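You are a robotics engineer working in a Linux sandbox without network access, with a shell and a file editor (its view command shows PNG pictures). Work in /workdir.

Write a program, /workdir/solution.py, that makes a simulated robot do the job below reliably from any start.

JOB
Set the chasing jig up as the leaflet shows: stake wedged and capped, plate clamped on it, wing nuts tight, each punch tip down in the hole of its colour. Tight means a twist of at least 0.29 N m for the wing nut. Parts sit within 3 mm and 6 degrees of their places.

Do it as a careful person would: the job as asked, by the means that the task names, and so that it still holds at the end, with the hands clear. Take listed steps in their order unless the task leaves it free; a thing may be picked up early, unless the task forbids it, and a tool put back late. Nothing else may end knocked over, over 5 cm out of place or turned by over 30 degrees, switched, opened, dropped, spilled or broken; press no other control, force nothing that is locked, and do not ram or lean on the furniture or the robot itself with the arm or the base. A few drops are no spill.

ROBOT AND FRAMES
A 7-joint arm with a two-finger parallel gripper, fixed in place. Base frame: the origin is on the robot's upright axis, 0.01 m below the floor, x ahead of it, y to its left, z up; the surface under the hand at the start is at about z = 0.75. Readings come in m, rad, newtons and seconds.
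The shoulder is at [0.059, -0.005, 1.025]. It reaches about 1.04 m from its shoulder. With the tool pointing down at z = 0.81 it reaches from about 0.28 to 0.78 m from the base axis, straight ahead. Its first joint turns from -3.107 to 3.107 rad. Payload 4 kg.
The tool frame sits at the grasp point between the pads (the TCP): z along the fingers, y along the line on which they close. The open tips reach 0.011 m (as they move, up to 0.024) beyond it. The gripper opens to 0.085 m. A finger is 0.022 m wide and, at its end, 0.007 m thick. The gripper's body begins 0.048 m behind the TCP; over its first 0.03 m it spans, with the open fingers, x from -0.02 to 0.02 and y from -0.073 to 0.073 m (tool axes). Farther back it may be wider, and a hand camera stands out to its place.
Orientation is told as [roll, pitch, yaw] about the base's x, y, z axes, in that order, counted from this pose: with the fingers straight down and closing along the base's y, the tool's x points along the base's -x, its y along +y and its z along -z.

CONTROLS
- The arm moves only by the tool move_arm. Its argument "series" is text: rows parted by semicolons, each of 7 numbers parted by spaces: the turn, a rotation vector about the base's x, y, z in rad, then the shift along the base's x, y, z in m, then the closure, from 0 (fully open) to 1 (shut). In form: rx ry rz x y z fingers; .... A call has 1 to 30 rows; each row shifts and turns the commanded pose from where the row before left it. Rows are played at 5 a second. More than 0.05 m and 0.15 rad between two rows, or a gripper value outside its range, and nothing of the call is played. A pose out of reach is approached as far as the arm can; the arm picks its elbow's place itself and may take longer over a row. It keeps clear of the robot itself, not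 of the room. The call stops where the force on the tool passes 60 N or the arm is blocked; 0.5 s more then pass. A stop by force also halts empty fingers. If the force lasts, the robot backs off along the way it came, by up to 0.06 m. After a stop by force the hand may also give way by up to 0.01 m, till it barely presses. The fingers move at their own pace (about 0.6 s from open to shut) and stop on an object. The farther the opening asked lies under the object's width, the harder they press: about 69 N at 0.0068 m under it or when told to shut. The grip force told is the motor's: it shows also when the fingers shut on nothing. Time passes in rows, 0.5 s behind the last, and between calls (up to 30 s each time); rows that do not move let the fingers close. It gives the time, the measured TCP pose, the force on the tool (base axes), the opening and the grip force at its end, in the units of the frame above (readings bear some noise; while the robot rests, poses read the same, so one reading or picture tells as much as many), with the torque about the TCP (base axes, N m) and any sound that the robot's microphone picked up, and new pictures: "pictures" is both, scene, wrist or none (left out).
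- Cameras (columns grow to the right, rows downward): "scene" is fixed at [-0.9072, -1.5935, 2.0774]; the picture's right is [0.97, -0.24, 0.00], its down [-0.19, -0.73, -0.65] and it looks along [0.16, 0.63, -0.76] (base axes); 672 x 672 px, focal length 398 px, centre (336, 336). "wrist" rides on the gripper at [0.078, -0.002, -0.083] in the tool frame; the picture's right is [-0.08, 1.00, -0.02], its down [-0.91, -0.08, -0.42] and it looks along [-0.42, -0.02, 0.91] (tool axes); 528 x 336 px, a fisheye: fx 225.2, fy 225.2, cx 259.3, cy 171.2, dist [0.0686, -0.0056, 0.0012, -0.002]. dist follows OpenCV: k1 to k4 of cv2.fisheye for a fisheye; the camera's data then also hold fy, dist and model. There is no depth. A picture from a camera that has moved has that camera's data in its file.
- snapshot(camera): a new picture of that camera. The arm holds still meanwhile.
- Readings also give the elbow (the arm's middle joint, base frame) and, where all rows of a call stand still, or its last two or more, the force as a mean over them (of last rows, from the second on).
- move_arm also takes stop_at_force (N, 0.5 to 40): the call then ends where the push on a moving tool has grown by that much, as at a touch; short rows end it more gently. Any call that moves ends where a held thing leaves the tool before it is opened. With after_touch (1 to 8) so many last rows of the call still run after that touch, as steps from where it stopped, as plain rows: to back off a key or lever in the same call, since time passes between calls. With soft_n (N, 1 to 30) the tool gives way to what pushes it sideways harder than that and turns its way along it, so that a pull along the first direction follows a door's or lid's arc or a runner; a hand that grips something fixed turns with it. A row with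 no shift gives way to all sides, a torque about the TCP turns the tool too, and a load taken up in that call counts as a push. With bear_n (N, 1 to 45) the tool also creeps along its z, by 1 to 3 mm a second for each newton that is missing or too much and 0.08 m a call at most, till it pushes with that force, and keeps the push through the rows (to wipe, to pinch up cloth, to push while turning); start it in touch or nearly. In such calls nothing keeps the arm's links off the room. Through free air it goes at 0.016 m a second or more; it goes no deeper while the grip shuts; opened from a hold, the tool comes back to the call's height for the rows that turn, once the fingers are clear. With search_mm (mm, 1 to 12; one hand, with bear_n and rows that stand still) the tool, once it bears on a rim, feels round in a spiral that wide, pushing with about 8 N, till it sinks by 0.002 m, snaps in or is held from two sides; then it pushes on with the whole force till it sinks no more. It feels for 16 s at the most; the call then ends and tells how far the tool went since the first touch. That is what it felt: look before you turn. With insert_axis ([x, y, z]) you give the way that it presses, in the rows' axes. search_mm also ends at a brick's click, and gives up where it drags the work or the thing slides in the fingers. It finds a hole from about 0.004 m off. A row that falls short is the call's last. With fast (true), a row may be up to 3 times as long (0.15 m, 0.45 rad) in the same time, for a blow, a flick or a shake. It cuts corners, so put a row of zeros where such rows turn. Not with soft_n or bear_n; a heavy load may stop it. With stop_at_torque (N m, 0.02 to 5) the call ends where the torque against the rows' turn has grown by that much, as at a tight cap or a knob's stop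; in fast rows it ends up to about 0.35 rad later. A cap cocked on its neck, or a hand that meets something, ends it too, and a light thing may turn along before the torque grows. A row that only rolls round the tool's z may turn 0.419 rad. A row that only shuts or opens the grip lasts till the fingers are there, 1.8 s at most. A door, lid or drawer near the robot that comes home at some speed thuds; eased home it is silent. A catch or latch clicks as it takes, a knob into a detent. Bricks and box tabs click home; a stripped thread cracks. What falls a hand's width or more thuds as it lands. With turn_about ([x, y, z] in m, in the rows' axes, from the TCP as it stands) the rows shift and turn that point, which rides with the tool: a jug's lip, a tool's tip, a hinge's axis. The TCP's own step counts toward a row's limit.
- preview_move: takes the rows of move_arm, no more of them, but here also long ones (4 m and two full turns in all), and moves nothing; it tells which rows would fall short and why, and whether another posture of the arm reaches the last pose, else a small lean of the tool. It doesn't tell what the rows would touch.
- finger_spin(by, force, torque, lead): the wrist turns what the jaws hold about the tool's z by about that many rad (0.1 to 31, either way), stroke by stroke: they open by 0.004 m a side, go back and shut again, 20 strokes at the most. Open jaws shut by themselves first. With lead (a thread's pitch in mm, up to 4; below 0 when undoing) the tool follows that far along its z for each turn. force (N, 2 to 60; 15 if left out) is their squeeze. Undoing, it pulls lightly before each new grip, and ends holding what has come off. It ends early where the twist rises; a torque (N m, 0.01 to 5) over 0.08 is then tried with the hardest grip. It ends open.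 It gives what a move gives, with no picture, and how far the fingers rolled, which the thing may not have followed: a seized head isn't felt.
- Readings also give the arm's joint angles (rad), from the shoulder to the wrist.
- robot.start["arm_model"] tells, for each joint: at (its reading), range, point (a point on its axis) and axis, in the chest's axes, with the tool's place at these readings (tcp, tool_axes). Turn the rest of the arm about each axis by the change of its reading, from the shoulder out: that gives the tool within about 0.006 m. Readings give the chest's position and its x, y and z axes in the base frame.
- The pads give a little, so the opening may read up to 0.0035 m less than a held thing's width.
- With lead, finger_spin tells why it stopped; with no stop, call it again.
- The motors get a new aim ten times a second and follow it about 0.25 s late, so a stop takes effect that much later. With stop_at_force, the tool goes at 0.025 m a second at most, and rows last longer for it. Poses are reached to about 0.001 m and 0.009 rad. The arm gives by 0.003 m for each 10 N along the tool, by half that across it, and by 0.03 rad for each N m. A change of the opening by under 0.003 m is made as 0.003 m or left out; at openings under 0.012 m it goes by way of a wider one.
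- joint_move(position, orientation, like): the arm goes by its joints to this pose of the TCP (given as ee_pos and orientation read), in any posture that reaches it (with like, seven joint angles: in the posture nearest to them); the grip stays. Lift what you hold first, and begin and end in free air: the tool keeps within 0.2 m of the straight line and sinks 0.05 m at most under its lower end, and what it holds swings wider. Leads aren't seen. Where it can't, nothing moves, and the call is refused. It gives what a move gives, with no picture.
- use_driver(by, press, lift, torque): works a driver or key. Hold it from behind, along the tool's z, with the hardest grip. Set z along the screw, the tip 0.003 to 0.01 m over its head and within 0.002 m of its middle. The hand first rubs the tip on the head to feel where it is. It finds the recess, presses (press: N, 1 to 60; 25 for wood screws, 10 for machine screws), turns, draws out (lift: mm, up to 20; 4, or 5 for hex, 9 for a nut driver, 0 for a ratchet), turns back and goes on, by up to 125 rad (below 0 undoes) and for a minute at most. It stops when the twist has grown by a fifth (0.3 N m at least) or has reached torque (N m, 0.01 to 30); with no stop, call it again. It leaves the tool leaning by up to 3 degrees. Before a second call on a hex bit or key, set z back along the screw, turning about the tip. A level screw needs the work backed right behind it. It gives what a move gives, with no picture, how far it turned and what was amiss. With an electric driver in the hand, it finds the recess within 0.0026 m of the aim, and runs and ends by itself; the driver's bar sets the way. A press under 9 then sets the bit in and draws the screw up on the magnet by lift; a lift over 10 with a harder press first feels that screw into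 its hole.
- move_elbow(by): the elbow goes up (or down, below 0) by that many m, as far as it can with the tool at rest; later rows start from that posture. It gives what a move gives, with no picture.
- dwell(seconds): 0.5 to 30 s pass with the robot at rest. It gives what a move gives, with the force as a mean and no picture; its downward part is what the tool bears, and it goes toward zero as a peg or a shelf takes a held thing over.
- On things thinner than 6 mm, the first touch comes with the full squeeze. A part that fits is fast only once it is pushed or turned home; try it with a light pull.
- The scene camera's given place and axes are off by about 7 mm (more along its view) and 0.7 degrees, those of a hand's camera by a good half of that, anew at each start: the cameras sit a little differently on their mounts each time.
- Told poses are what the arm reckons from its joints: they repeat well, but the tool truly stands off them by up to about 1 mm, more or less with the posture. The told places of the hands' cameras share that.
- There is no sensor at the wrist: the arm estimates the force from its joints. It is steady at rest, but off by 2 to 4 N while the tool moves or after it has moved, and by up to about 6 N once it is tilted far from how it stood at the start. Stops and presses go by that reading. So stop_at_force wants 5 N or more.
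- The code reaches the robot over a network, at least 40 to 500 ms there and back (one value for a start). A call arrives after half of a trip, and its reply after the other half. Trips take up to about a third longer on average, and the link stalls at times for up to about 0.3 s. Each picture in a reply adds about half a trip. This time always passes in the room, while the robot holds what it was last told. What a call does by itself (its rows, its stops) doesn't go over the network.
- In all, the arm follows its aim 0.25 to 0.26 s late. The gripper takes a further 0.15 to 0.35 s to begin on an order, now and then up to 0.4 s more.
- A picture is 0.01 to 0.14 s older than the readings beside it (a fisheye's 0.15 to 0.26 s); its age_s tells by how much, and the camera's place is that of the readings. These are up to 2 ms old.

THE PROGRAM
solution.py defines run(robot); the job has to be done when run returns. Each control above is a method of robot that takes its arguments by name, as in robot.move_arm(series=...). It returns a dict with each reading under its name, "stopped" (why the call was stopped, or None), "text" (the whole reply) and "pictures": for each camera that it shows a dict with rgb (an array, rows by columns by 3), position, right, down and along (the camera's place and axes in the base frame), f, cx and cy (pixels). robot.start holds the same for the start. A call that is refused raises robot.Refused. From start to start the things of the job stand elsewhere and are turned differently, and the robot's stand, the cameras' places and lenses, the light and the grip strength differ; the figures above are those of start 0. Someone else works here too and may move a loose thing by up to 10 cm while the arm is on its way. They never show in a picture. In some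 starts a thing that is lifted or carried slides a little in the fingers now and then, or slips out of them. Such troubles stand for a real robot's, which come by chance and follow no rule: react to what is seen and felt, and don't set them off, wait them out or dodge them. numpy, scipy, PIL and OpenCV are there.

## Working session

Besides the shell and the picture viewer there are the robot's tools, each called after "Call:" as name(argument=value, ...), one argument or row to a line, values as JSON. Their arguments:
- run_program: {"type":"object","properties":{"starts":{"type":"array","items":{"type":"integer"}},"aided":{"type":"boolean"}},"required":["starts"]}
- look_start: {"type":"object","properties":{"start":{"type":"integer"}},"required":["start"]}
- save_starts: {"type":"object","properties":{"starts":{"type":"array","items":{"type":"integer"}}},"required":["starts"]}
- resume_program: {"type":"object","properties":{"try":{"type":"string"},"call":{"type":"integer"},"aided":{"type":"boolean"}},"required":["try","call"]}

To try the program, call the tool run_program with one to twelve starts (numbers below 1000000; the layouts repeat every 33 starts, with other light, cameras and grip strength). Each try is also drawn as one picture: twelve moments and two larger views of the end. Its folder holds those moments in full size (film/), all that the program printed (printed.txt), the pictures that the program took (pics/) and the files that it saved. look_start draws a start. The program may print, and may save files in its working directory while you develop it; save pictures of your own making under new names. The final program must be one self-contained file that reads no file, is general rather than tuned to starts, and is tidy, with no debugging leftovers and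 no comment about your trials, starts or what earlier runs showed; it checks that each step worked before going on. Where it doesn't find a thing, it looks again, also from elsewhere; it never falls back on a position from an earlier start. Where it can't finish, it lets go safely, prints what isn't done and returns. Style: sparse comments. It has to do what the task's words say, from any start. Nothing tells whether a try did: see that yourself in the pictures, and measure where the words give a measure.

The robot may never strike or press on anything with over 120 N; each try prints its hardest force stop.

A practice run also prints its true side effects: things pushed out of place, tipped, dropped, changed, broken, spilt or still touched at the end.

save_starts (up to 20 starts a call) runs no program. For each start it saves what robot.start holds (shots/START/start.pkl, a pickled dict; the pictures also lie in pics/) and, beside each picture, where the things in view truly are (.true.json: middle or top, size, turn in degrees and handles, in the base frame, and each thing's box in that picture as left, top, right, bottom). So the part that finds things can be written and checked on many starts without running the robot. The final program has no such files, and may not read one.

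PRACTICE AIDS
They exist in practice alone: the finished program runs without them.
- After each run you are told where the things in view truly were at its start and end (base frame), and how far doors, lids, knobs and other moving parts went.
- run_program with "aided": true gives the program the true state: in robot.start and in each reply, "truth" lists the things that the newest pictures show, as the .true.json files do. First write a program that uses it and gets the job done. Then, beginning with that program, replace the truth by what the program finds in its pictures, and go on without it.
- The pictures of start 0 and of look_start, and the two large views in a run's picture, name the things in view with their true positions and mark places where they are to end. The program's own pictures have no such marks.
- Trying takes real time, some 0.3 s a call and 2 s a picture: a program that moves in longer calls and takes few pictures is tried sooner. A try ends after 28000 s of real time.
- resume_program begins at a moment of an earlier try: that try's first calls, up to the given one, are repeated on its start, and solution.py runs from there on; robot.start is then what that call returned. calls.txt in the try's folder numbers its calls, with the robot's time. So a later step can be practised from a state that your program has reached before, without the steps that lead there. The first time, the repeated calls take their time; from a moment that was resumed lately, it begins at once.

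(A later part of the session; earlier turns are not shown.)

View /workdir/pics/m.png

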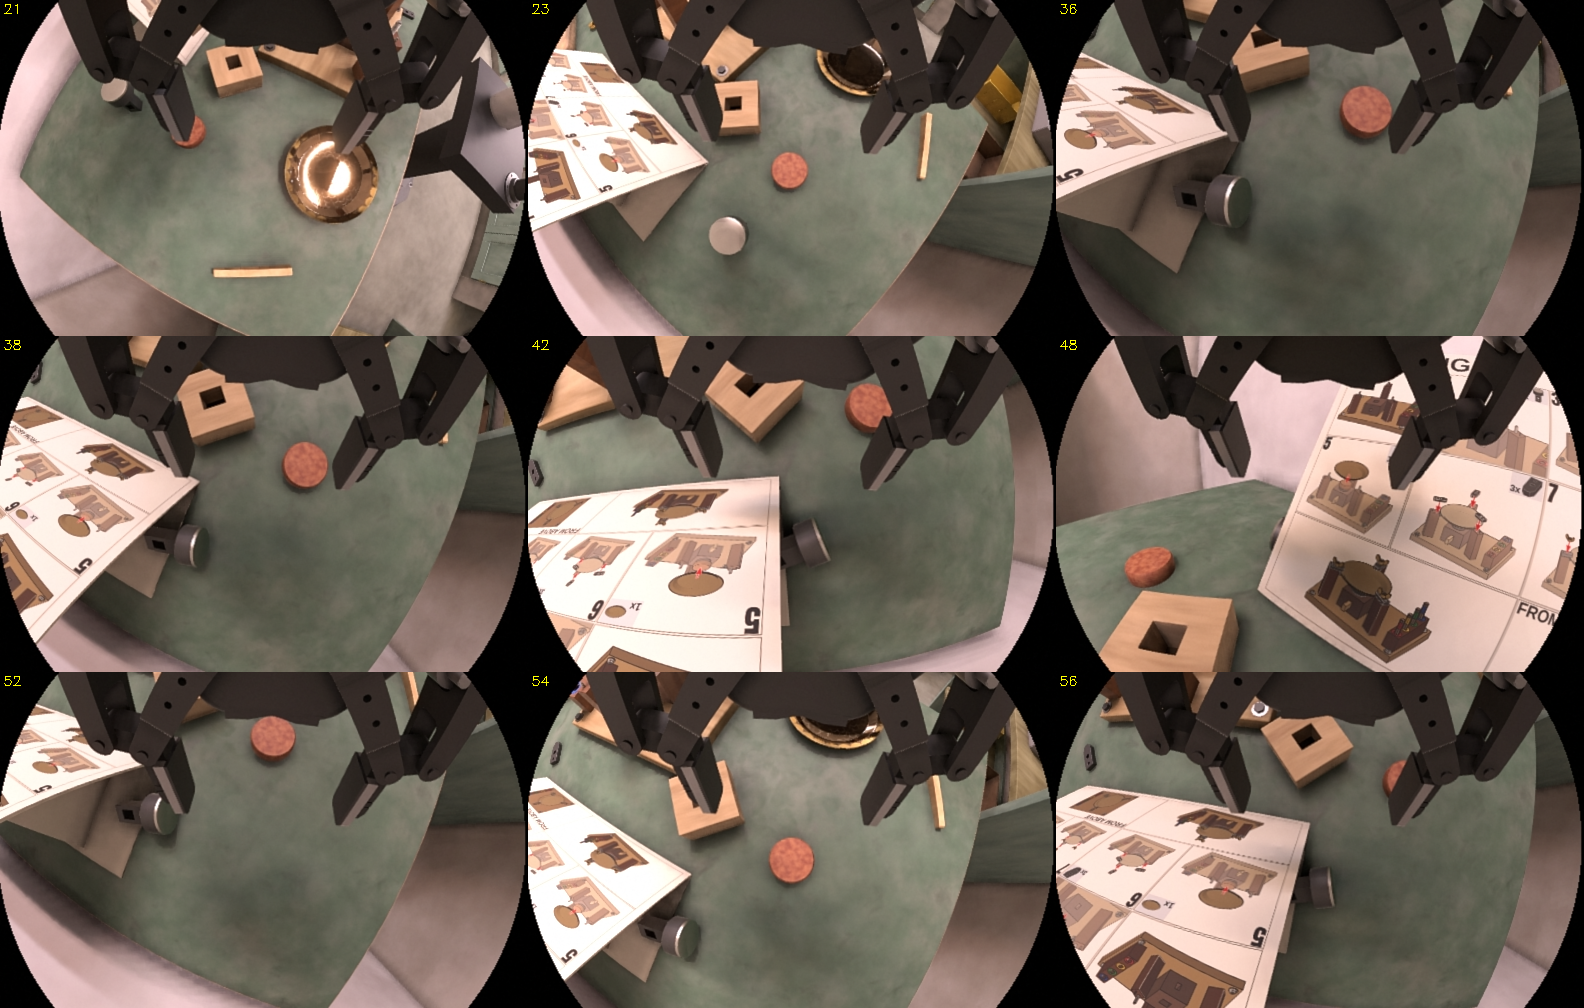

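```bash
cd /workdir && python3 dev/show.py 91_3104 3 1 388 390 392 395 397 399 402 405 414; sed -n 384,416p runs/091_start3104/calls.txt | cut -c1-220 | tr '\n' ';'; cat src/g_plan.py
```

```text
384 1541.1 s joint_move;385 1543.9 s joint_move;386 1544.7 s move_arm;387 1556.1 s joint_move;388 1556.9 s move_arm;389 1560.8 s joint_move;390 1561.7 s move_arm;391 1565.2 s joint_move;392 1566.0 s move_arm;393 1601.4 s joint_move;394 1606.7 s joint_move;395 1607.5 s move_arm;396 1611.4 s joint_move;397 1612.2 s move_arm;398 1613.5 s joint_move;399 1614.3 s move_arm;400 1626.5 s move_arm;401 1635.3 s joint_move;402 1636.1 s move_arm;403 1639.4 s move_arm;404 1640.6 s move_arm;405 1641.5 s move_arm;406 1643.7 s move_arm;407 1650.5 s move_arm;408 1652.1 s move_arm;409 1655.5 s joint_move;410 1658.4 s joint_move;411 1662.1 s joint_move;412 1666.0 s joint_move;413 1668.0 s move_arm;414 1668.8 s move_arm;415 1670.9 s move_arm;416 1672.1 s move_arm;

# ---------------------------------------------------------------- grasps and clearance

ALL_ROUND = np.arange(0, 360, 15) * DEG
ANY, ACROSS, ALONG = [heading(angle) for angle in ALL_ROUND], (EY, -EY), (EX, -EX)
PLATE_SLOPE = 20 * DEG

# A grip: its cost, the point between the pads, the closing lines, the width there, how far the tips should
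# reach past the point and how far below it they may, and whether it suits the thing's place in the jig.
Grip = collections.namedtuple("Grip", "cost point lines width depth room final")
GRIPS = {
    STAKE: [Grip(0, (0, 0, 62), ANY, 48.3, 8, 8, True)],
    WEDGE: [Grip(cost, (x, 0, 8.5), ACROSS, 11.6, 6, 6.5, x < -20)
            for cost, x in ((0.1, -50), (0, -38), (0.1, -28), (0, -6), (0.5, 20), (0.7, 40))]
    + [Grip(0, (x, 0, height / 2), (EZ, -EZ), height, 6, 6, False) for x, height in ((45, 11), (25, 12.6))],
    CAP: [Grip(0, (0, 0, 10), ANY, 56.5, 6, 7, True)],
    DOG: [Grip(0, (1, 0, 6), ACROSS, 21.2, 4, 4, True), Grip(0.4, (14, 0, 6), ACROSS, 21.2, 4, 4, True),
          Grip(0.6, (-11, 0, 6), ACROSS, 21.2, 4, 4, True), Grip(0.6, (-1.4, 0, 6), ALONG, 49.2, 4, 4, False)],
    NUT: [Grip(0, (0, 0, 14), ACROSS, 38.7, 6, 7, True), Grip(0.1, (0, 0, 16), ACROSS, 38.7, 6, 14.5, False)],
    PUNCH: [Grip(cost, (0, 0, z), ANY, 11.5, 10, 25, z > 80) for cost, z in ((0, 82), (0, 55), (0.3, 30))],
}

# A grasp: its cost, the tool's pose, the thing's pose in the tool once it is held, its width and the opening.
Grasp = collections.namedtuple("Grasp", "cost tool hold width opening")


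class Held:
    """A thing in the fingers: its pose in the tool frame, the opening on it, where it was taken and how it looked."""

    def __init__(self, thing, hold, width, taken_at):
        self.thing, self.hold, self.width, self.taken_at = thing, hold, width, taken_at
        self.first_hold, self.origin, self.shape = hold, thing.T, thing.kind.shape

    def tool_for(self, T):
        return T @ inv(self.hold)


def tip_reach(gap):
    return finger_outlines(gap)[0][0][0][1] * MM


def pad_spot(R, depth, limits):
    """Where on the pads (x, and how far in from the tips) a point sits best if they may sink only so far under it."""
    x, inset = np.meshgrid(np.arange(-9, 9.1, 0.5) * MM, np.linspace(1.5 * MM, depth, 12))
    merit = np.minimum(inset, 11 * MM - np.abs(x)) + 0.3 * inset - 0.1 * np.abs(x)
    for down, room in ((down @ R, room) for down, room in limits):
        merit[11 * MM * abs(down[0]) - x * down[0] + inset * down[2] > room + 1e-5] = -1
    best = np.unravel_index(merit.argmax(), merit.shape)
    return (x[best], inset[best]) if merit[best] > 0 else None


def makeshift_grips(thing):
    """Grips across any level line on which the pads would meet the thing about face to face."""
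    middle = thing.kind.middle / thing.kind.mm
    points = thing.kind.shape.points / thing.kind.mm - middle
    for angle, offset in itertools.product(ALL_ROUND[:12], (0, -7, 7)):
        x, y, _ = axes = rot(EZ * angle).T @ thing.T[:3, :3]
        u, v, w = axes @ points[abs(points @ x - offset) < 10].T
        near, far = v < v.min() + 0.5, v > v.max() - 0.5
        skew = max(u[near].min() - u[far].max(), u[far].min() - u[near].max(), 0) / np.ptp(v)
        if skew < 0.25 and np.ptp(v) < 60:
            point = middle + [offset, (v.min() + v.max()) / 2, min(w[near].mean(), w[far].mean())] @ axes
            yield Grip(1.5 + 5 * skew + abs(offset) / 14, point, (y, -y), np.ptp(v), 5, 99, False)


def side_grasps(thing, final):
    """Grasps with the closing line level, and for a mere move also ones that lean sideways."""
    kind, mm, floor = thing.kind, thing.kind.mm, thing.floor
    pitches = np.arange(-70, 71, 10) * DEG
    if final and kind is not PUNCH:
        pitches = [] if thing.T[2, 2] < 0.999 else [0] if kind is NUT else pitches
    grips = [(grip, pitches) for grip in GRIPS[kind] if grip.final or not final]
    if not final:
        grips += [(grip, [0]) for grip in makeshift_grips(thing)]
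    for grip, pitches in grips:
        lines = np.array(grip.lines) @ thing.T[:3, :3].T
        if grip.lines is ANY and abs(thing.T[2, 2]) < 0.995:
            lines = np.outer((1, -1), unit(np.cross(EZ, thing.T[:3, 2])))
        for line, pitch in itertools.product(lines, pitches):
            y, sink = unit(line * [1, 1, 0]), max(0.0, abs(line[2]) * grip.width * mm / 2 - 1.5 * MM)
            point, width = apply(thing.T, np.array(grip.point) * mm) - EZ * sink, grip.width * mm * (line @ y)
            clearance = np.clip(point[2] - floor - 3 * MM, 0.4 * MM, 1.6 * MM)
            R = rot(y * pitch) @ np.c_[np.cross(EZ, y), y, -EZ]
            limits = [(-EZ, point[2] - floor - clearance), (-thing.T[:3, 2], grip.room * mm)]
            spot = abs(line[2]) < 0.4 and pad_spot(R, grip.depth * mm, limits)
            if not spot:
                continue
            tool = pose(point - R @ [spot[0], 0, tip_reach(width) - spot[1]], R)
            cost = grip.cost + 1.5 * abs(pitch) + max(0, 3.5 - spot[1] / MM) / 2 + 50 * sink
            hold = inv(tool) @ thing.T
            # The stake is heavy at full stretch, and the camera should see the wedge's tip.
            cost += 40 * overreach(tool) * (kind is STAKE) + 1.2 * (kind is WEDGE and hold[0, 0] < 0)
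            for extra, slack in ((0, 0.016), (0.7, 0.008)):
                yield Grasp(cost + extra, tool, hold, width, width + slack)
            for roll in np.array([-16, -12, -7, 7, 12, 16] if kind in (WEDGE, DOG, PUNCH) and not final else []) * DEG:
                if (width + 0.011) * abs(roll) < spot[1] + MM:
                    leaning = shifted(turned(tool, R[:, 0] * roll, point), EZ * (width / 2 + 0.009) * abs(roll))
                    yield Grasp(cost + 1.5 + 4 * abs(roll), leaning, hold, width, width + 0.008)


def rim_grasps(plate):
    """Pinches of the plate's sloping wall, with one finger under it and just above the table."""
    for angle, side, roll in itertools.product(ALL_ROUND, (-1, 1), np.array([54, 48, 40, 32]) * DEG):
        tip = apply(plate.T, (EZ * 13.5 - heading(angle) * 67) * PLATE.mm)
        axes = [plate.T[:3, :3] @ hand(angle - side * np.pi / 2, 0, side * a) for a in (roll, np.pi / 2 - PLATE_SLOPE)]
        tool, level = (pose(tip - R[:, 2] * tip_reach(0), R) for R in axes)
        opening = 2 * ((13.5 * PLATE.mm - 1.5 * MM) / np.sin(roll) - 7.5 * MM)
        yield Grasp(5 * abs(50 * DEG - roll), tool, inv(level) @ plate.T, 0.004, opening)


def head_grasps(stake):
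    """For a stake that lies in a tight place: grasps that lean round its axis, and pinches of its head's faces."""
    axis, width = stake.T[:3, 2], 22.8 * STAKE.mm
    for grasp, roll in itertools.product(side_grasps(stake, False), np.array([-24, -12, 12, 24]) * DEG):
        if grasp.width > 45 * STAKE.mm:
            tool = shifted(turned(grasp.tool, axis * roll, stake.middle), EZ * 0.008 * abs(roll))
            yield grasp._replace(cost=grasp.cost + 4 * abs(roll), tool=tool, hold=inv(tool) @ stake.T)
    for y, pitch in itertools.product((axis, -axis), np.arange(-45, 46, 15) * DEG):
        z = rot(axis * pitch) @ unit(axis * axis[2] - EZ)
        tip = apply(stake.T, EZ * 61.8 * STAKE.mm) - z * 15.5 * STAKE.mm
        tool = pose(tip - z * tip_reach(width), np.c_[np.cross(y, z), y, z])
        yield Grasp(2 + abs(pitch), tool, inv(tool) @ stake.T, width, width + 0.016)


def grasps(thing, final):
    def clears_palm(grasp):
        x, _, z = apply(grasp.hold, thing.kind.hull).T
        return not ((z < -0.042) & (abs(x) < 0.025) | (z < -0.06) & (abs(x) < 0.045)).any()

    yield from rim_grasps(thing) if thing.kind is PLATE else filter(clears_palm, side_grasps(thing, final))
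    if thing.kind is STAKE and abs(thing.T[2, 2]) < 0.4 and not final:
        yield from head_grasps(thing)


@functools.lru_cache(None)
def finger_points(gap_mm):
    points = []
    for outline, half in finger_outlines(gap_mm * MM):
        for a, b in zip(np.array(outline), np.roll(outline, 1, axis=0)):
            points += [(x, side * y, z) for y, z in np.linspace(a, b, int(norm(b - a) / 9) + 1, endpoint=False)
                       for side in (-1, 1) for x in np.linspace(-half, half, int(half / 4) + 2)]
    return np.array(points) * MM


def body_points(eye):
    """Points on the gripper's body and its plug, the wrist, the camera and its bracket, in the tool frame."""
    rings = [lifted(circle(36 if z > -110 else 48, n=14), z) for z in range(-66, -340, -18)]
    rings += itertools.product([-54], (-16, 0, 16), (-83, -105, -127))
    x, y, z = eye / MM
    rings += [lifted(circle(radius, x - inward, y, 10), z + dz)
              for radius, inward, dz in ((8, 0, 8), (21, 0, 2), (24, -2, -12), (24, 0, -28), (24, 15, -45))]
    return np.vstack(rings) * MM


class Terrain:
    """Heights that the hand has to stay above, widened by a small, a middling and a large margin."""

    def __init__(self, bench, things, body):
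        heights = np.maximum(bench.clutter, bench.relief(things))
        self.bench, self.body, self.costs = bench, body, {}
        self.maps = [cv2.dilate(heights, disc(radius)) for radius in (1, 4, 11)]

    def depth(self, points, margin):
        return (self.bench.at(self.maps[margin], points) - points[:, 2]).max()

    def cost(self, T, gap):
        """How awkward and how tight a tool pose is; infinite where it can't be taken."""
        key = (T.round(4) + 0.0).tobytes(), gap
        if key not in self.costs:
            fingers, body = apply(T, finger_points(round(gap / MM))), apply(T, self.body)
            if self.depth(fingers, 0) > -0.001 or self.depth(body, 1) > -0.003:
                self.costs[key] = np.inf
            else:
                self.costs[key] = (strain(T) + 0.8 * (self.depth(fingers, 1) > 0)
                                   + 0.2 * (self.depth(fingers, 2) > 0) + 0.5 * (self.depth(body, 2) > -0.015))
        return self.costs[key]

    def sweep(self, stops, gap, *load):
        """How deep the hand and its load reach into the heights, step by step along some postures."""
        points = np.vstack([finger_points(round(gap / MM)), self.body, *load])
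        for a, b in zip(stops, stops[1:]):
            for q in np.linspace(a, b, int(norm((b - a) * [0.8, 0.7, 0.4, 0.5, 0.3, 0.3, 0.15]) / 0.02) + 2):
                yield self.depth(apply(tool_at(q), points), 1)

    def cheapest(self, options, limit=np.inf, toll=None):
        """Of options (cost, [(tool pose, gap, weight), ...], result), the total cost and the result of the best."""
        best = None
        for cost, stations, result in sorted(options, key=lambda option: option[0]):
            for T, gap, weight in stations:
                if cost < limit:
                    cost += weight * self.cost(T, gap)
            if toll and cost < limit:
                cost += toll(*result)
            if cost < limit:
                limit, best = cost, result
        return limit, best
```

View /workdir/pics/m.png

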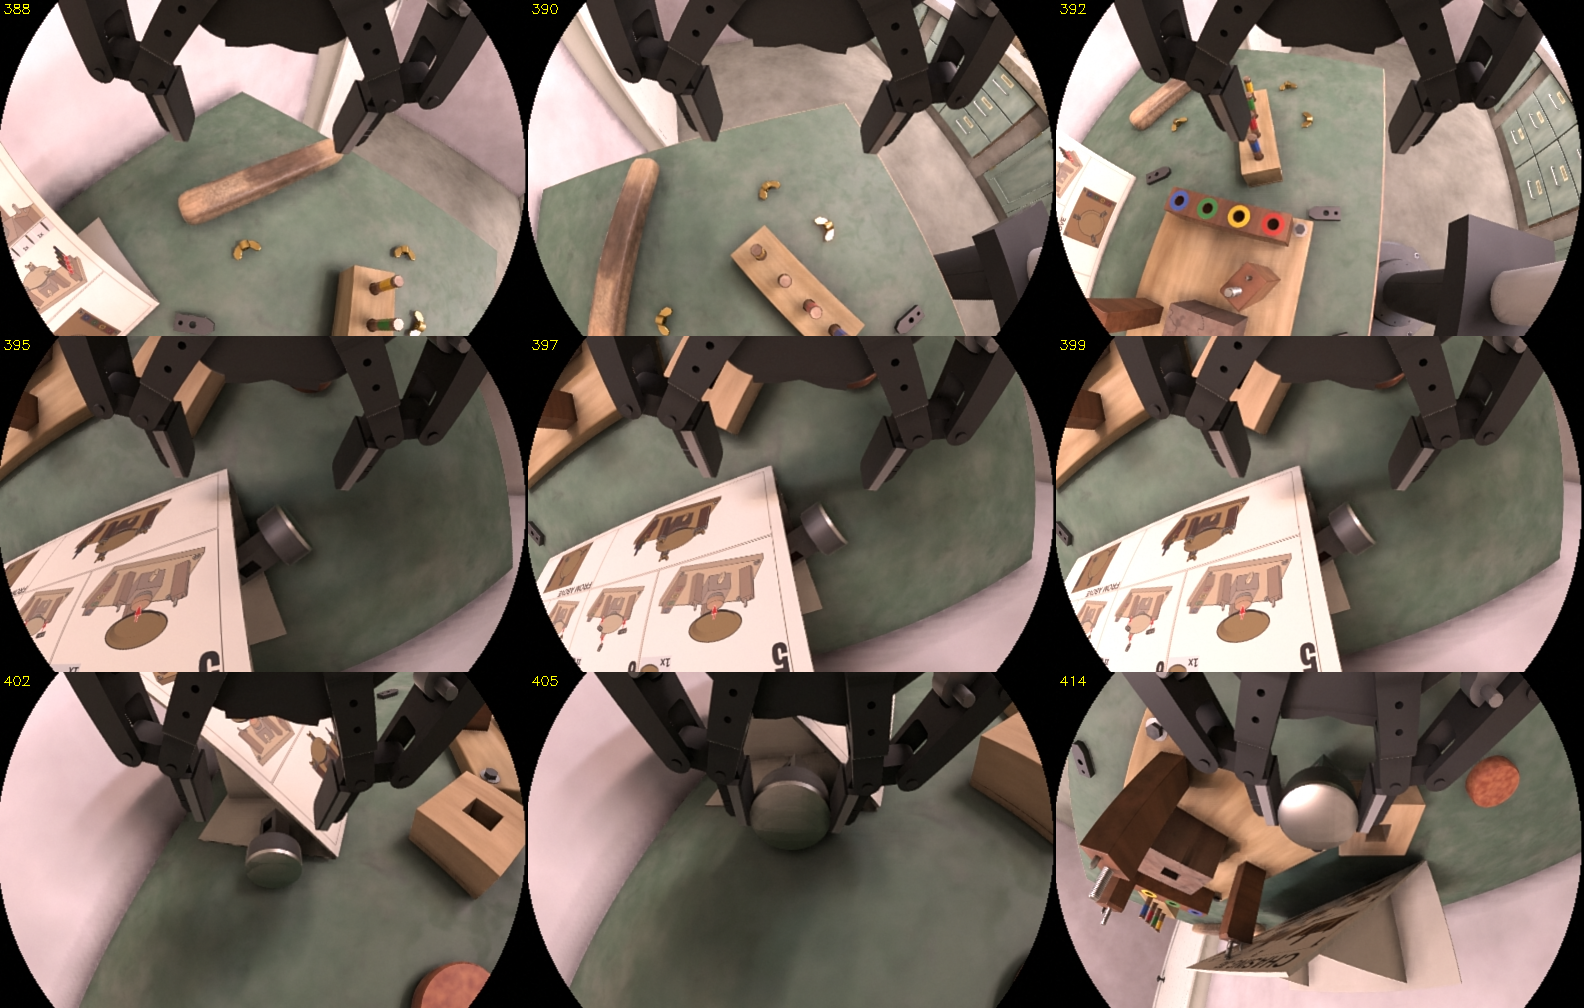

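```bash
cd /workdir && cat src/i_handle.py; cat dev/st.py; cat dev/res.sh
```

```text
# ---------------------------------------------------------------- taking and putting

# Tilts from which a thing that is let go on the table settles on its foot, with their costs.
TILTS = {NUT: [(15 * DEG, 0.8), (24 * DEG, 2)], DOG: [(45 * DEG, 1)]}
SLID = 0.28


def lean(T):
    return np.arccos(np.clip(-T[2, 2], -1, 1))


def way_in(T, height):
    """The poses by which the hand comes down to T; fingers that lie one above the other end along themselves."""
    back = shifted(T, -T[:3, 2] * (0.025 if abs(T[2, 1]) > 0.1 else 0))
    return [raised(back, back[2, 3] + height), back, T]


def spun(T, turns):
    return [T @ flat(ORIGIN, turn) for turn in turns]


class Handler(Scout):
    """Takes loose things, and puts them down or into their places."""

    def room_round(self, thing, level):
        """For each cell, how far it is from the table's edge and from anything else that stands above a level."""
        bench = self.bench
        free = np.maximum(bench.clutter, bench.relief(bench.others(thing))) <= level + 2 * MM
        return ndimage.distance_transform_edt(free & (bench.table > 0)) * CELL

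    def free_places(self, thing):
        """Costs, turns and spots of a few clear places on the table, in easy reach and not far from a thing."""
        bench, kind, room = self.bench, thing.kind, self.room_round(thing, self.bench.z)
        spare = room - kind.radius * (0.4 if kind is WEDGE else 1)
        cost = (120 * np.maximum(0.13 - spare, 0) ** 2 + 2 * norm(bench.grid - thing.middle) + 99 * (spare < 0.015)
                + 16 * np.maximum(abs(norm(bench.grid[..., :2]) - 0.56) - 0.08, 0))
        for (i, j), yaw in itertools.product(peaks(-cost, 41, -50)[:5], ALL_ROUND[::2]):
            if bench.at(room, apply(resting(kind, rot(EZ * yaw), bench.grid[i, j]), kind.hull)).min() > 0.014:
                yield cost[i, j], rot(EZ * yaw), bench.grid[i, j]

    def best_move(self, terrain, grasps, targets, way, limit, toll=None):
        """The cost, and the grasp and target, of the easiest move; `targets(grasp)` gives costs and poses."""
        def taking(grasp):
            stations = [(T, grasp.opening, weight) for T, weight in zip(way_in(grasp.tool, 0.05)[::-1], (1, 0.1, 0.3))]
            return terrain.cheapest([(grasp.cost + self.dislike(grasp.tool), stations, None)], limit + 1)[0]

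        def putting(grasp, cost, target):
            T = target @ inv(grasp.hold)
            cost += lean(T) + 8 * max(0, lean(T) - 55 * DEG) + self.dislike(T) + 0.25 * abs(wrist_turn(T) - wrist_turn(grasp.tool))
            return cost, [(T, grasp.width + 0.01, 1), (shifted(T, -0.06 * way), grasp.width, 0.3)], (grasp, target)

        best = None
        for grasp in sorted(grasps, key=lambda grasp: grasp.cost):
            cost = taking(grasp) if grasp.cost < limit else limit
            if cost < limit:
                limit, move = terrain.cheapest([putting(grasp, cost + extra, T) for extra, T in targets(grasp)], limit, toll)
                best = move or best
        return limit, best

    def plan(self, thing, goals, way):
        """A grasp and where to take the thing: to one of its goals, or first to where it can be taken better."""
        def to_goal(T, limit=np.inf):
            return self.best_move(terrain, grasps(Thing(kind, T), True), lambda _: [(0, goal) for goal in goals], way, limit)

        def righted(grasp):
            axis = unit(np.cross(grasp.hold[2, :3], -EZ))
            return [(cost + extra + then, resting(kind, R @ rot(axis * tilt), spot))
                    for tilt, extra in [(0, 0)] + TILTS.get(kind, []) for (cost, R, spot), then in zip(places, onward)]

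        def crosswise(axes, top, drop=0.0):
            """Poses in which the end that is to come up next points across the line of reach."""
            return [(cost + 3 * abs(heading(bearing(spot)) @ R @ axes @ top), resting(kind, R @ axes, spot + EZ * drop))
                    for cost, R, spot in places]

        def stood(_):
            return crosswise(rot(-EY * np.pi / 2), EZ) if kind is WEDGE else []

        def laid(grasp):
            if kind is WEDGE:
                return crosswise(thing.T[:3, :3], EX)
            axis = unit(thing.T[:3, 2] - grasp.tool[:3, :3] @ [0.001, 0, 0.01])
            level = rot(unit(np.cross(axis, EZ)) * max(0, -np.arcsin(axis[2]))) @ thing.T[:3, :3]
            return crosswise(level, EZ, 0.009 * (kind is NUT and axis[2] < -0.9))

        def climb(grasp, target):
            a, b = posture(grasp.tool), posture(target @ inv(grasp.hold))
            return 12 * np.clip(max(terrain.sweep([a, *level_way(a, b), b], grasp.width)), 0, EASEL)

        terrain, kind = self.terrain(thing), thing.kind
        cost, move = to_goal(thing.T)
        log('plan', kind.name, round(cost, 2))  #D
        if cost < 5 + 4 * thing.moves:
            return *move, True
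        places, final = list(self.free_places(thing)), True
        onward = [to_goal(resting(kind, R, spot), 10)[0] for _, R, spot in places if kind is not PUNCH]
        detours = [(righted, 0.5)] + [(halfway, 6 + 4 * thing.moves) for halfway in (stood, laid) if not upright(thing.T)]
        for targets, price in detours:
            total, detour = self.best_move(terrain, grasps(thing, False), targets, -EZ, cost - price, climb)
            if detour:
                cost, move, final = total, detour, False
                log('  detour', targets.__name__, round(cost, 2))  #D
        return move and (*move, final)

    def drag(self, thing):
        """Draws a low thing out of a tight place under the tips of the shut fingers; a punch goes lengthwise."""
        arm, terrain, room = self.arm, self.terrain(thing), self.room_round(thing, thing.floor)
        top, leans, options = thing.middle + EZ * (thing.middle[2] - thing.floor), np.array([0, -12, 12, -27, 27]) * DEG, []
        starts = [(pose(top - R @ [aside, 0, tip_reach(0)], R), aside) for aside in (0, -0.007, 0.007)
                  for R in itertools.starmap(hand, itertools.product(ALL_ROUND, leans, leans[:3]))]
        starts = [(T, 3 * lean(T) + 150 * abs(aside) + self.dislike(T)) for T, aside in starts if terrain.cost(T, 0) < np.inf]
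        for way, length in itertools.product(ANY, (0.06, 0.11, 0.16)):
            widths = self.bench.at(room, np.linspace(top, top + way * length, 16))
            rolls = thing.kind is PUNCH and abs(way @ thing.T[:3, 2]) < 0.96
            if widths.min() > min(widths[0] - CELL, thing.kind.radius) and not rolls:
                cost = 40 * max(0, 0.1 - widths[-1]) + 10 * abs(norm((top + way * length)[:2]) - 0.56) + 8 * length
                options += [(cost + extra, [(shifted(T, way * length * t), 0, 0.5) for t in (0, 1, 0.5)], (T, way * length))
                            for T, extra in starts]
        _, move = terrain.cheapest(options)
        if not move or top[2] - thing.floor > 0.055:
            raise Trouble(f"the {thing.kind.name} can't be taken where it lies")
        T, shift = move
        arm.jaws(0)
        self.travel(shifted(T, EZ * 0.02), T)
        self.shunned.append(T)
        left = arm.press(T, -EZ, 5, 0.008)
        if left < 0.008:
            arm.play([arm.aim] * 8 + between(arm.aim, shifted(arm.aim, shift), 0.004), bear_n=9, insert_axis=[0, 0, -1])
        log('dragged', thing.kind.name, round(left / MM, 1), (shift / MM).round(), 'lean', round(lean(T) / DEG), arm.force)  #D
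        arm.move(EZ * 0.03)
        self.find_again(thing)

    def take(self, thing, grasp):
        arm, kind, keep = self.arm, thing.kind, unhidden(self.bench.others(thing))
        arm.jaws(min(arm.gap, grasp.opening))
        self.travel(way_in(grasp.tool, 0.04)[0], grasp.tool)
        arm.jaws(grasp.opening)
        score, seen = refined(kind, [thing.T], [arm.look()], keep)
        log('hover', kind.name, round(score, 2), ((seen.middle - thing.middle) / MM).round(1), terr(seen))  #D
        # Most edges of a wedge still fit when it has been moved lengthwise.
        if score < (0.9 - 2 * self.leniency if kind is WEDGE else 0.4) or norm(seen.middle - thing.middle) > 0.005:
            self.shunned.append(grasp.tool)
            raise Trouble("the punch has moved") if kind is PUNCH else Gone(thing)
        shift = (seen.middle - thing.middle) * [0.6, 0.6, 0]
        thing.T, path = shifted(thing.T, shift), way_in(shifted(grasp.tool, shift), 0.04)
        if not (arm.play(path[1:], stop_at_force=9) and self.pinch(thing, grasp._replace(tool=path[-1]))):
            self.shunned.append(grasp.tool)
            arm.play(way_in(arm.aim, 0.04)[1::-1])
            raise Trouble(f"the {kind.name} was not gripped")
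        if kind not in (PLATE, PUNCH):
            held, view = self.held, arm.look()
            hold = self.held.hold  #D
            held.hold = held.first_hold = self.seen_hold(view, held.hold, (0.7, 0.4, 0.05, 0.1, 0.1, 1.5), (4, 3, 2))[1]
            held.shape = imprint(kind.shape, view.tool @ held.hold, view, keep)
            self.held.ref = (_calls[0], hold)  #D
            log('ref', ((self.held.hold - hold)[:3, 3] / MM).round(1), terr(Thing(kind, arm.tool @ self.held.hold)))  #D
        arm.move(EZ * (0.055 if kind is PUNCH else 0.015), 0.008)
        if overreach(arm.aim) and (arm.aim - arm.tool)[2, 3] > 0.004:
            # At full stretch the shoulder lifts a load only once it is drawn in.
            arm.move(EZ * 0.01 - heading(bearing(thing.middle)) * 0.07, 0.005, stop_at_force=12)
        self.check_grip()

    def pinch(self, thing, grasp):
        """Shuts the fingers on a thing, feeling for the table first where they must reach right down to it."""
        arm = self.arm
        arm.settle(grasp.tool)
        lowest = apply(grasp.tool, finger_points(round(grasp.width / MM)))[:, 2].min()
        if thing.kind is NUT and lowest < thing.floor + 1.5 * MM:
            arm.jaws(grasp.width + 0.008)
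            arm.move(-EZ * 0.006, 0.001, stop_at_force=5)
            log('touch', round((arm.tool - grasp.tool)[2, 3] / MM, 1), arm.force)  #D
        hold = inv(arm.tool) @ grasp.tool @ grasp.hold
        arm.jaws(grasp.width - (0.005 if thing.kind is CAP else 0.012))
        log('gripped', thing.kind.name, round((arm.gap - grasp.width) / MM, 1), arm.reply['grip_force'], 'lean', round(lean(arm.tool) / DEG))  #D
        if -0.0036 < arm.gap - grasp.width < (0.008 if thing.kind is PLATE else 0.0038):
            self.held = Held(thing, hold, min(arm.gap, grasp.width), arm.tool)
        else:
            arm.jaws(max(grasp.opening, arm.gap + 0.008))
        return self.held

    def check_grip(self):
        arm, held = self.arm, self.held
        if "left the tool" in (arm.reply["stopped"] or "") or arm.gap < max(held.width - 0.004, 0.0005):
            raise Trouble(f"the {held.thing.kind.name} slipped")

    def seen_hold(self, view, guess, spread, reaches):
        """Merit and result of fitting the held thing; the spread is in mm and degrees across, along the grip and up."""
        def place(x):
            return shifted(turned(view.tool @ guess, axes @ x[3:], pads), axes @ x[:3])

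        pads = apply(view.tool, EZ * (tip_reach(view.gap) - 0.005))
        axes = rot(EZ * (bearing(view.tool[:3, 1]) - np.pi / 2))
        shape, keep = self.held.shape, unhidden(self.bench.others(self.held.thing))
        fit = Fit(shape, [view], place, np.zeros(6), np.multiply(spread, [MM] * 3 + [DEG] * 3), reaches, keep)
        return fit.quality + agreement(shape, fit.T, [view], keep)[0], inv(view.tool) @ fit.T

    def reseat(self, view, proof=SLID):
        """Sees where the held thing has slid to, if that fits the view better than its first hold by so much."""
        self.check_grip()
        held, kind = self.held, self.held.thing.kind
        held.hold = held.first_hold
        keep_case(self, view)  #D
        still = self.seen_hold(view, held.hold, (0.5,) * 6, (3, 2))[0]
        sags, tilts = range(0, 19 if kind in (STAKE, PUNCH) else 10, 3), (0, -7, 7) if kind is PUNCH else (0,)
        sagged = [shifted(turned(held.hold, EY * tilt * DEG, EZ * 0.015), -view.tool[2, :3] * sag * MM)
                  for sag in sags for tilt in tilts]
        merit, hold = max((self.seen_hold(view, guess, (1, 0.3, 3, 0.3, 4, 0.3), (8, 6, 4, 3, 2)) for guess in sagged),
                          key=lambda pair: pair[0])
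        log('reseat', held.thing.kind.name, round(still, 2), round(merit, 2), (view.tool[:3, :3] @ apply(hold - held.hold, held.thing.kind.middle) / MM).round(1), (rotvec(hold @ inv(held.hold)) / DEG).round(1), terr(Thing(held.thing.kind, view.tool @ held.hold)), 'gap', round((view.gap - held.width) / MM, 1))  #D
        if merit > still + proof:
            held.hold = hold
            log('   SLID', terr(Thing(held.thing.kind, view.tool @ held.hold)))  #D
        held.thing.T = view.tool @ held.hold
        draw(view, [held.thing])  #D

    def carry(self, *targets):
        """Takes the held thing to the first of some poses."""
        self.travel(*map(self.held.tool_for, targets))

    def put_back(self):
        """Returns whatever is still in the fingers to where it was taken."""
        arm, held = self.arm, self.held
        arm.play([arm.aim] * 3)
        if arm.gap < OPEN * (1 - arm.closure) + (0.0015 if arm.closure < 1 else 0.0005):
            held.thing.T, self.held = arm.tool @ held.hold, None
            log('DROPPED', held.thing.kind.name, 'at', held.thing.middle - self.bench.z * EZ, 'from', held.origin[:2, 3])  #D
            raise Gone(held.thing)
        if held.thing.kind is PUNCH and upright(held.origin):
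            self.insert(held.origin, -EZ, 45 * PUNCH.mm)
        else:
            self.travel(shifted(held.taken_at, EZ * 0.04), held.taken_at)
            arm.press(held.taken_at, -EZ, 6, 0)
        self.let_go()
        held.thing.T = held.origin

    def let_go(self):
        arm, thing = self.arm, self.held.thing
        thing.T, self.held = arm.tool @ self.held.hold, None
        arm.jaws(arm.gap + 0.011)
        hover, back, _ = way_in(arm.aim, 0.04)
        arm.line(back, 0.005)
        arm.line(hover, 0.015)

    def set_down(self, target):
        self.carry(shifted(target, EZ * 0.02), target)
        self.reseat(self.arm.look())
        self.arm.press(self.held.tool_for(target), -EZ, 6, 0.0005)
        self.held.thing.moves += 1
        log('set down', round((self.arm.tool - self.held.tool_for(target))[2, 3] / MM, 1))  #D
        self.let_go()

    def jig_shift(self, view, point):
        """By how much the jig near a point seems shifted from where the arm now stands."""
        hidden = unhidden(self.bench.others(self.bench.placed[0]))
        fit = Fit(JIG.shape, [view], lambda x: shifted(self.bench.jig, x), np.zeros(3), np.array([0.5, 0.5, 0.1]) * MM, (4, 3, 2),
                  lambda points, eye: (norm(points - point) < 0.1) & hidden(points, eye))
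        log('jig shift', (fit.x / MM).round(1), round(fit.quality, 2))  #D
        return fit.x

    def insert(self, goal, way, depth):
        """Feeds the held thing along a way to its goal; it enters its seat a depth before that."""
        arm, held = self.arm, self.held
        # A thing that has sagged in the fingers comes home early.
        slack = 0.003 if held.thing.kind is WEDGE else 0.45 * depth
        self.carry(shifted(goal, -way * (depth + max(slack, 0.015))), goal)
        for proof in (SLID, 0, np.inf):
            view = arm.look()
            self.reseat(view, proof)
            home = held.tool_for(shifted(goal, self.jig_shift(view, goal[:3, 3] - way * depth)))
            arm.line(shifted(home, -way * (depth + 0.004)), 0.01)
            arm.settle(shifted(home, -way * (depth + 0.003)))
            left = arm.press(home, way, 8, 0.002)
            log('pressed', round(left / MM, 1), ((arm.tool - home)[:3, 3] / MM).round(1), arm.force)  #D
            self.check_grip()
            if left > min(slack, 0.003):
                arm.play([arm.aim] * 2, bear_n=10, search_mm=3, insert_axis=way.tolist())
                left = arm.press(home, way, 10, 0.002)
                log('searched', round(left / MM, 1), ((arm.tool - home)[:3, 3] / MM).round(1), arm.force)  #D
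                self.check_grip()
            if left < slack:
                return
            arm.move(-way * (depth - left + 0.01), 0.004)
        raise Trouble(f"the {held.thing.kind.name} did not go in")
exec(open('/workdir/dev/util.py').read())
import os,types
os.chdir('/tmp'); exec(open('/workdir/dev/hooks.py').read()); os.chdir('/workdir')
def log(*a): print(*a)
def job_at(start,i):
    r=rundir(start) if '_' in str(start) else sorted(glob.glob(f'/workdir/runs/*_start{start}'))[-1]
    j=Job.__new__(Job); j.arm=types.SimpleNamespace(optics=Optics(),gap=.06,joints=np.zeros(7)); j.held=None
    load_state(j,open(glob.glob(r+'/state_%02d_*'%i)[0]).read()); j.arm.aim=pose([.45,0,1.05],hand(np.pi)); j.dir=r; return j
#!/bin/bash
# res.sh RUNDIR STEP [extra files] : builds solution.py that resumes from the saved state
cd /workdir; f=$(ls runs/$1/state_$2_*.bin | head -1); echo "STATE='$(cat $f)'" > /tmp/state.py; shift; shift
dev/exp.sh /tmp/state.py "$@"; echo $f
```

```bash
cd /workdir && cat src/j_job.py
```

```text
# ---------------------------------------------------------------- the job

STAKE_SEAT, WEDGE_SEAT, CAP_SEAT, PLATE_SEAT, PUNCH_SEAT = 32, -19, 96, 112.5, BOARD_TOP
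DOG_TOP, HUB = POST_TOP + 9.8, 14.8
# The twist to aim at and the least to accept, in N m; both allow for the error of the torque reading.
TWIST, TIGHT = 0.6, 0.45
TRIES = 10


class Job(Handler):
    def seat(self, x, y, z, frame=np.eye(4)):
        return self.bench.jig @ frame @ pose(np.array([x, y, z]) * JIG.mm)

    def nearest(self, things, kind, T):
        things = [thing for thing in things if thing.kind is kind]
        if not things:
            self.survey()
            raise Trouble(f"no {kind.name} was found")
        return min(things, key=lambda thing: norm(thing.middle - T[:3, 3]))

    def fetch(self, thing, goals, way=-EZ):
        """Takes a thing in a grasp that suits one of the goals, and gives that goal."""
        for _ in range(4):
            self.inspect(thing)
            move = self.plan(thing, goals, way)
            if not move:
                self.drag(thing)
                continue
            grasp, target, final = move
            self.take(thing, grasp)
            if final:
                return target
            self.set_down(target)
        raise Trouble(f"the {thing.kind.name} could not be taken the right way")

    def confirm(self, thing, goal):
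        """Checks that a thing sits in its place, with further looks if the first leaves doubt."""
        bench, view = self.bench, self.arm.look()
        for _ in range(3):
            score, seen = refined(thing.kind, [goal], [view], unhidden(bench.others(thing)))
            log('confirm', thing.kind.name, round(score, 2), ((seen.T - goal)[:3, 3] / MM).round(1), terr(Thing(thing.kind, goal)))  #D
            draw(view, [Thing(thing.kind, goal)])  #D
            if score > 0.45 and norm((seen.T - goal)[:3, 3]) < 0.003:
                thing.T = goal
                return bench.file(thing, bench.placed)
            self.shunned.append(view.tool)
            view = self.look_at(apply(goal, thing.kind.middle), (0.19, 0.24), lambda ray: 8 * (ray[2] + 0.75) ** 2, thing)
        raise Trouble(f"the {thing.kind.name} is not in its place")

    def fit_part(self, kind, goals, depth):
        self.fit_thing(self.nearest(self.bench.loose, kind, goals[0]), goals, depth)

    def fit_thing(self, thing, goals, depth):
        goal = self.fetch(thing, goals)
        self.insert(goal, -EZ, depth * JIG.mm)
        self.let_go()
        self.confirm(thing, goal)

    def push(self, thing, options, past, force):
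        """Pushes a thing with the side of the shut fingers; an option is a cost, the point to end at, and the way."""
        arm, moves = self.arm, []
        for (cost, end, way), yaw, tilt in itertools.product(options, (0, np.pi), np.arange(-10, 41, 10) * DEG):
            R = rot(EZ * bearing(way)) @ rot(-EY * tilt) @ hand(yaw)
            T = pose(end - R @ [0.011 * np.sign(R[:, 0] @ way), 0, tip_reach(0)], R)
            cost += abs(tilt - (10 * DEG if thing.kind is WEDGE else 0)) * 3 + self.dislike(T)
            moves.append((cost, [(shifted(T, way * by), 0, 1) for by in (0.004, -0.026)], (T, way)))
        _, move = self.terrain(thing).cheapest(moves)
        if not move:
            raise Trouble(f"there is no room to push the {thing.kind.name}")
        T, way = move
        arm.jaws(0)
        self.travel(shifted(T, -way * 0.026), T)
        arm.settle(shifted(T, -way * 0.025))
        left = arm.press(T, way, force, past, 0.002)
        log('pushed', thing.kind.name, round(left / MM, 1), arm.force, 'lean', round(lean(T) / DEG))  #D
        arm.move(-way * 0.015)
        arm.move(EZ * 0.04)
        arm.jaws(0.06)
        return left

    def stake(self):
        self.fit_part(STAKE, spun(self.seat(0, 0, STAKE_SEAT), (0, np.pi)), BLOCK_TOP - STAKE_SEAT)

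    def feed_wedge(self):
        goal, way = self.seat(-34, 0, SLOT_FLOOR + 1), self.bench.jig[:3, 0]
        wedge = self.nearest(self.bench.loose, WEDGE, goal)
        self.fetch(wedge, [goal], way)
        self.insert(goal, unit(way - 0.035 * EZ), 66 * JIG.mm)
        self.let_go()
        self.bench.file(wedge, self.bench.placed)

    def drive_wedge(self):
        goal = self.seat(WEDGE_SEAT, 0, SLOT_FLOOR)
        wedge = self.nearest(self.bench.placed, WEDGE, goal)
        # The taper is so slight that the wedge can be pushed too far.
        if self.push(wedge, [(0, apply(goal, np.array([-60.5, 0, 9]) * JIG.mm), goal[:3, 0])], 0.0035, 9) > 0.003:
            raise Trouble("the wedge did not go home")
        self.confirm(wedge, goal)

    def cap(self):
        self.fit_part(CAP, spun(self.seat(0, 0, CAP_SEAT), ALL_ROUND), 9)

    def lay_plate(self):
        goals = spun(self.seat(0, 0, PLATE_SEAT), ALL_ROUND)
        plate = self.nearest(self.bench.loose, PLATE, goals[0])
        goal = self.fetch(plate, goals)
        self.carry(shifted(goal, EZ * 0.05), goal)
        keep_case(self, self.arm.look())  #D
        log('plate', terr(Thing(PLATE, self.arm.tool @ self.held.hold)), self.arm.gap, self.arm.tool[:3, 2])  #D
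        self.check_grip()
        left = self.arm.press(self.held.tool_for(goal), -EZ, 6, 0.0)
        log('plate down', round(left / MM, 1), self.arm.force)  #D
        if left > 0.012:
            raise Trouble("the plate did not come down on the cap")
        self.let_go()
        self.bench.file(plate, self.bench.placed)

    def centre_plate(self):
        bench, goal = self.bench, self.seat(0, 0, PLATE_SEAT)
        plate = self.nearest(bench.placed, PLATE, goal)
        for tolerance in np.array([1.2, 1.4, 1.6, 2, 2.4]) * MM:
            self.arm.jaws(OPEN)
            view = self.look_down(goal[:3, 3], (0.22, 0.26))
            score, seen = refined(PLATE, [shifted(goal, by) for by in (ORIGIN, *lifted(circle(0.006, n=6), 0))],
                                  [view], unhidden(bench.others(plate)))
            off, plate.T = (seen.T - goal)[:3, 3], seen.T
            log('plate at', round(score, 2), (off / MM).round(1), terr(seen))  #D
            if score < 0.5:
                break
            if norm(off) < tolerance:
                return
            nudges = [(20 * (1 + unit(off) @ way), goal[:3, 3] + (EZ * 11 - way * 79.2) * JIG.mm, way) for way in ANY]
            self.push(plate, nudges, 0, 8)
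        raise Trouble("the plate is not centred")

    def dog(self, post):
        self.fit_part(DOG, [self.seat(STUD, 0, POST_TOP, post)], STUD_TOP - POST_TOP)

    def nut_on_stud(self, nut, view, post):
        """Sees how a nut on its stud is turned, and gives its height above the dog."""
        seat, keep = self.seat(STUD, 0, DOG_TOP, post), unhidden(self.bench.others(nut))
        poses = [Fit(NUT.shape, [view], lambda x: seat @ flat(x[:3], x[3]), [0, 0, height, yaw],
                     [0.0002, 0.0002, 0.004, 0.2], (6, 4, 3, 2), keep).T
                 for height in (0, 0.004, 0.008) for yaw in ALL_ROUND[:12]]
        (support, _, colour), T = max(((agreement(NUT.shape, T, [view], keep), T) for T in poses), key=lambda pair: pair[0][0])
        score = support + 0.25 * min(colour[0] - colour[1], 1)
        log('on stud', round(score, 2), ((T - seat)[:3, 3] / MM).round(1), terr(Thing(NUT, T)))  #D
        draw(view, [Thing(NUT, T)])  #D
        if score < 0.48:
            raise Trouble("the wing nut is not seen on its stud")
        nut.T = T
        return (T - seat)[2, 3]

    def start_nut(self, post):
        goals = spun(self.seat(STUD, 0, STUD_TOP - 4, post), ALL_ROUND)
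        nut = self.nearest(self.bench.loose, NUT, goals[0])
        self.fetch(nut, goals)
        self.insert(min(goals, key=lambda T: abs(posture(self.held.tool_for(T))[6] - 1.5)), -EZ, 4 * JIG.mm)
        self.arm.twist(-np.pi, bear_n=4, stop_at_torque=0.5)
        self.let_go()
        self.nut_on_stud(nut, self.arm.look(), post)
        self.bench.file(nut, self.bench.placed)

    def tighten_nut(self, post):
        """Turns a nut by its hub in half turns; once it bites, the pads' edges drive the wings."""
        arm, wide = self.arm, 39 * NUT.mm + 0.012
        spot = self.seat(STUD, 0, DOG_TOP + 3, post)[:3, 3] + EZ * tip_reach(HUB * NUT.mm)
        nut = self.nearest(self.bench.placed, NUT, pose(spot))
        first = (yaw_of(nut.T) - bearing(spot)) % np.pi
        T = pose(spot, hand(bearing(spot) + np.pi / 2 + first))
        arm.jaws(wide)
        self.travel(shifted(T, EZ * 0.03), T)
        self.nut_on_stud(nut, arm.look(), post)
        idle = [arm.torque]
        if abs(nut.T[:3, 0] @ T[:3, 0]) > 0.2 or not arm.line(T, stop_at_force=9):
            raise Trouble("the fingers did not get round the wing nut")
        for stroke in [first] + [np.pi] * 20:
            arm.settle(pose(spot, hand(bearing(-arm.tool[:3, 0]))))
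            idle.append(arm.torque)
            arm.jaws(0.004)
            free = arm.twist(-stroke, stop_at_torque=0.4)
            log('stroke', round(stroke, 1), free, round(arm.torque - np.mean(idle), 2), round(arm.gap / MM, 1), arm.joints[[0, 6]])  #D
            if not free or arm.torque > np.mean(idle) + 0.35:
                break
            arm.jaws(wide)
            arm.twist(np.pi)
        twists = [0, 0]
        while min(twists[-2:]) < TWIST and len(twists) < 26:
            arm.twist(-3 * DEG)
            twists.append(arm.torque - np.mean(idle))
        log('twists', np.round(twists, 2))  #D
        borne = arm.torque
        arm.jaws(wide)
        borne -= arm.torque
        log('borne', round(borne, 2))  #D
        arm.move(EZ * 0.03)
        if self.nut_on_stud(nut, arm.look(), post) > 0.004 + self.leniency / 40 or borne < TIGHT:
            raise Trouble("the wing nut is not tight")
        print(f"Wing nut tightened with {borne:.2f} N m.")

    def punch(self, hole):
        goals = spun(self.seat(*HOLES[hole], PUNCH_SEAT), ALL_ROUND)
        punch = self.nearest([thing for thing in self.bench.loose if thing.hole == hole], PUNCH, goals[0])
        self.fit_thing(punch, goals, RACK_TOP - PUNCH_SEAT)

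    def review(self):
        goal = self.seat(0, 0, PLATE_SEAT)
        self.arm.jaws(OPEN)
        self.look_down(goal[:3, 3], (0.26, 0.3, 0.22))
        self.confirm(self.nearest(self.bench.placed, PLATE, goal), goal)

    def steps(self):
        steps = [("find the jig", self.find_jig), ("find the parts", self.survey), ("set the stake", self.stake),
                 ("feed the wedge", self.feed_wedge), ("drive the wedge", self.drive_wedge), ("cap the stake", self.cap),
                 ("lay the plate", self.lay_plate), ("centre the plate", self.centre_plate)]
        steps += [(f"set dog {i}", functools.partial(self.dog, post)) for i, post in enumerate(POSTS, 1)]
        for i, post in enumerate(POSTS, 1):
            steps += [(f"start wing nut {i}", functools.partial(self.start_nut, post)),
                      (f"tighten wing nut {i}", functools.partial(self.tighten_nut, post))]
        steps += [(f"rack punch {i + 1}", functools.partial(self.punch, i)) for i in range(len(HOLES))]
        return steps + [("check the clamped plate", self.review)]

    def attempt(self, step):
        """Does a step, and after a trouble puts things straight and does it again."""
        trouble, self.shunned = None, []
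        for failures in range(TRIES):
            self.leniency = 0.02 * failures
            try:
                if self.held:
                    self.put_back()
                if isinstance(trouble, Gone):
                    self.find_again(trouble.thing)
                if self.bench and failures in (3, 6):
                    self.survey()
                return step()
            except Trouble as error:
                trouble = error
                log('TROUBLE', error)  #D
        raise trouble

    def withdraw(self):
        """Sets down whatever is held, and lifts the hand clear."""
        arm = self.arm
        if self.held:
            with contextlib.suppress(Trouble):
                self.put_back()
        if self.held:
            arm.move(-EZ * (arm.tool[2, 3] - self.bench.z), stop_at_force=6)
            self.let_go()
        if self.bench:
            arm.line(above(arm.aim, self.bench.z + 0.28))


def run(robot):
    robot = Spy(robot)  #D
    job = Job(robot)
    steps = job.steps()
    steps = dev_begin(job, steps)  #D
    try:
        while steps:
            dev_step(job, steps)  #D
            job.attempt(steps[0][1])
            del steps[0]
        print("The chasing jig is set up.")
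    except Exception as trouble:
        log(traceback.format_exc(-2))  #D
        print(f"Stopped because {trouble}. Not done: {', '.join(name for name, _ in steps)}.")
    job.withdraw()
    dev_end(job)  #D
```

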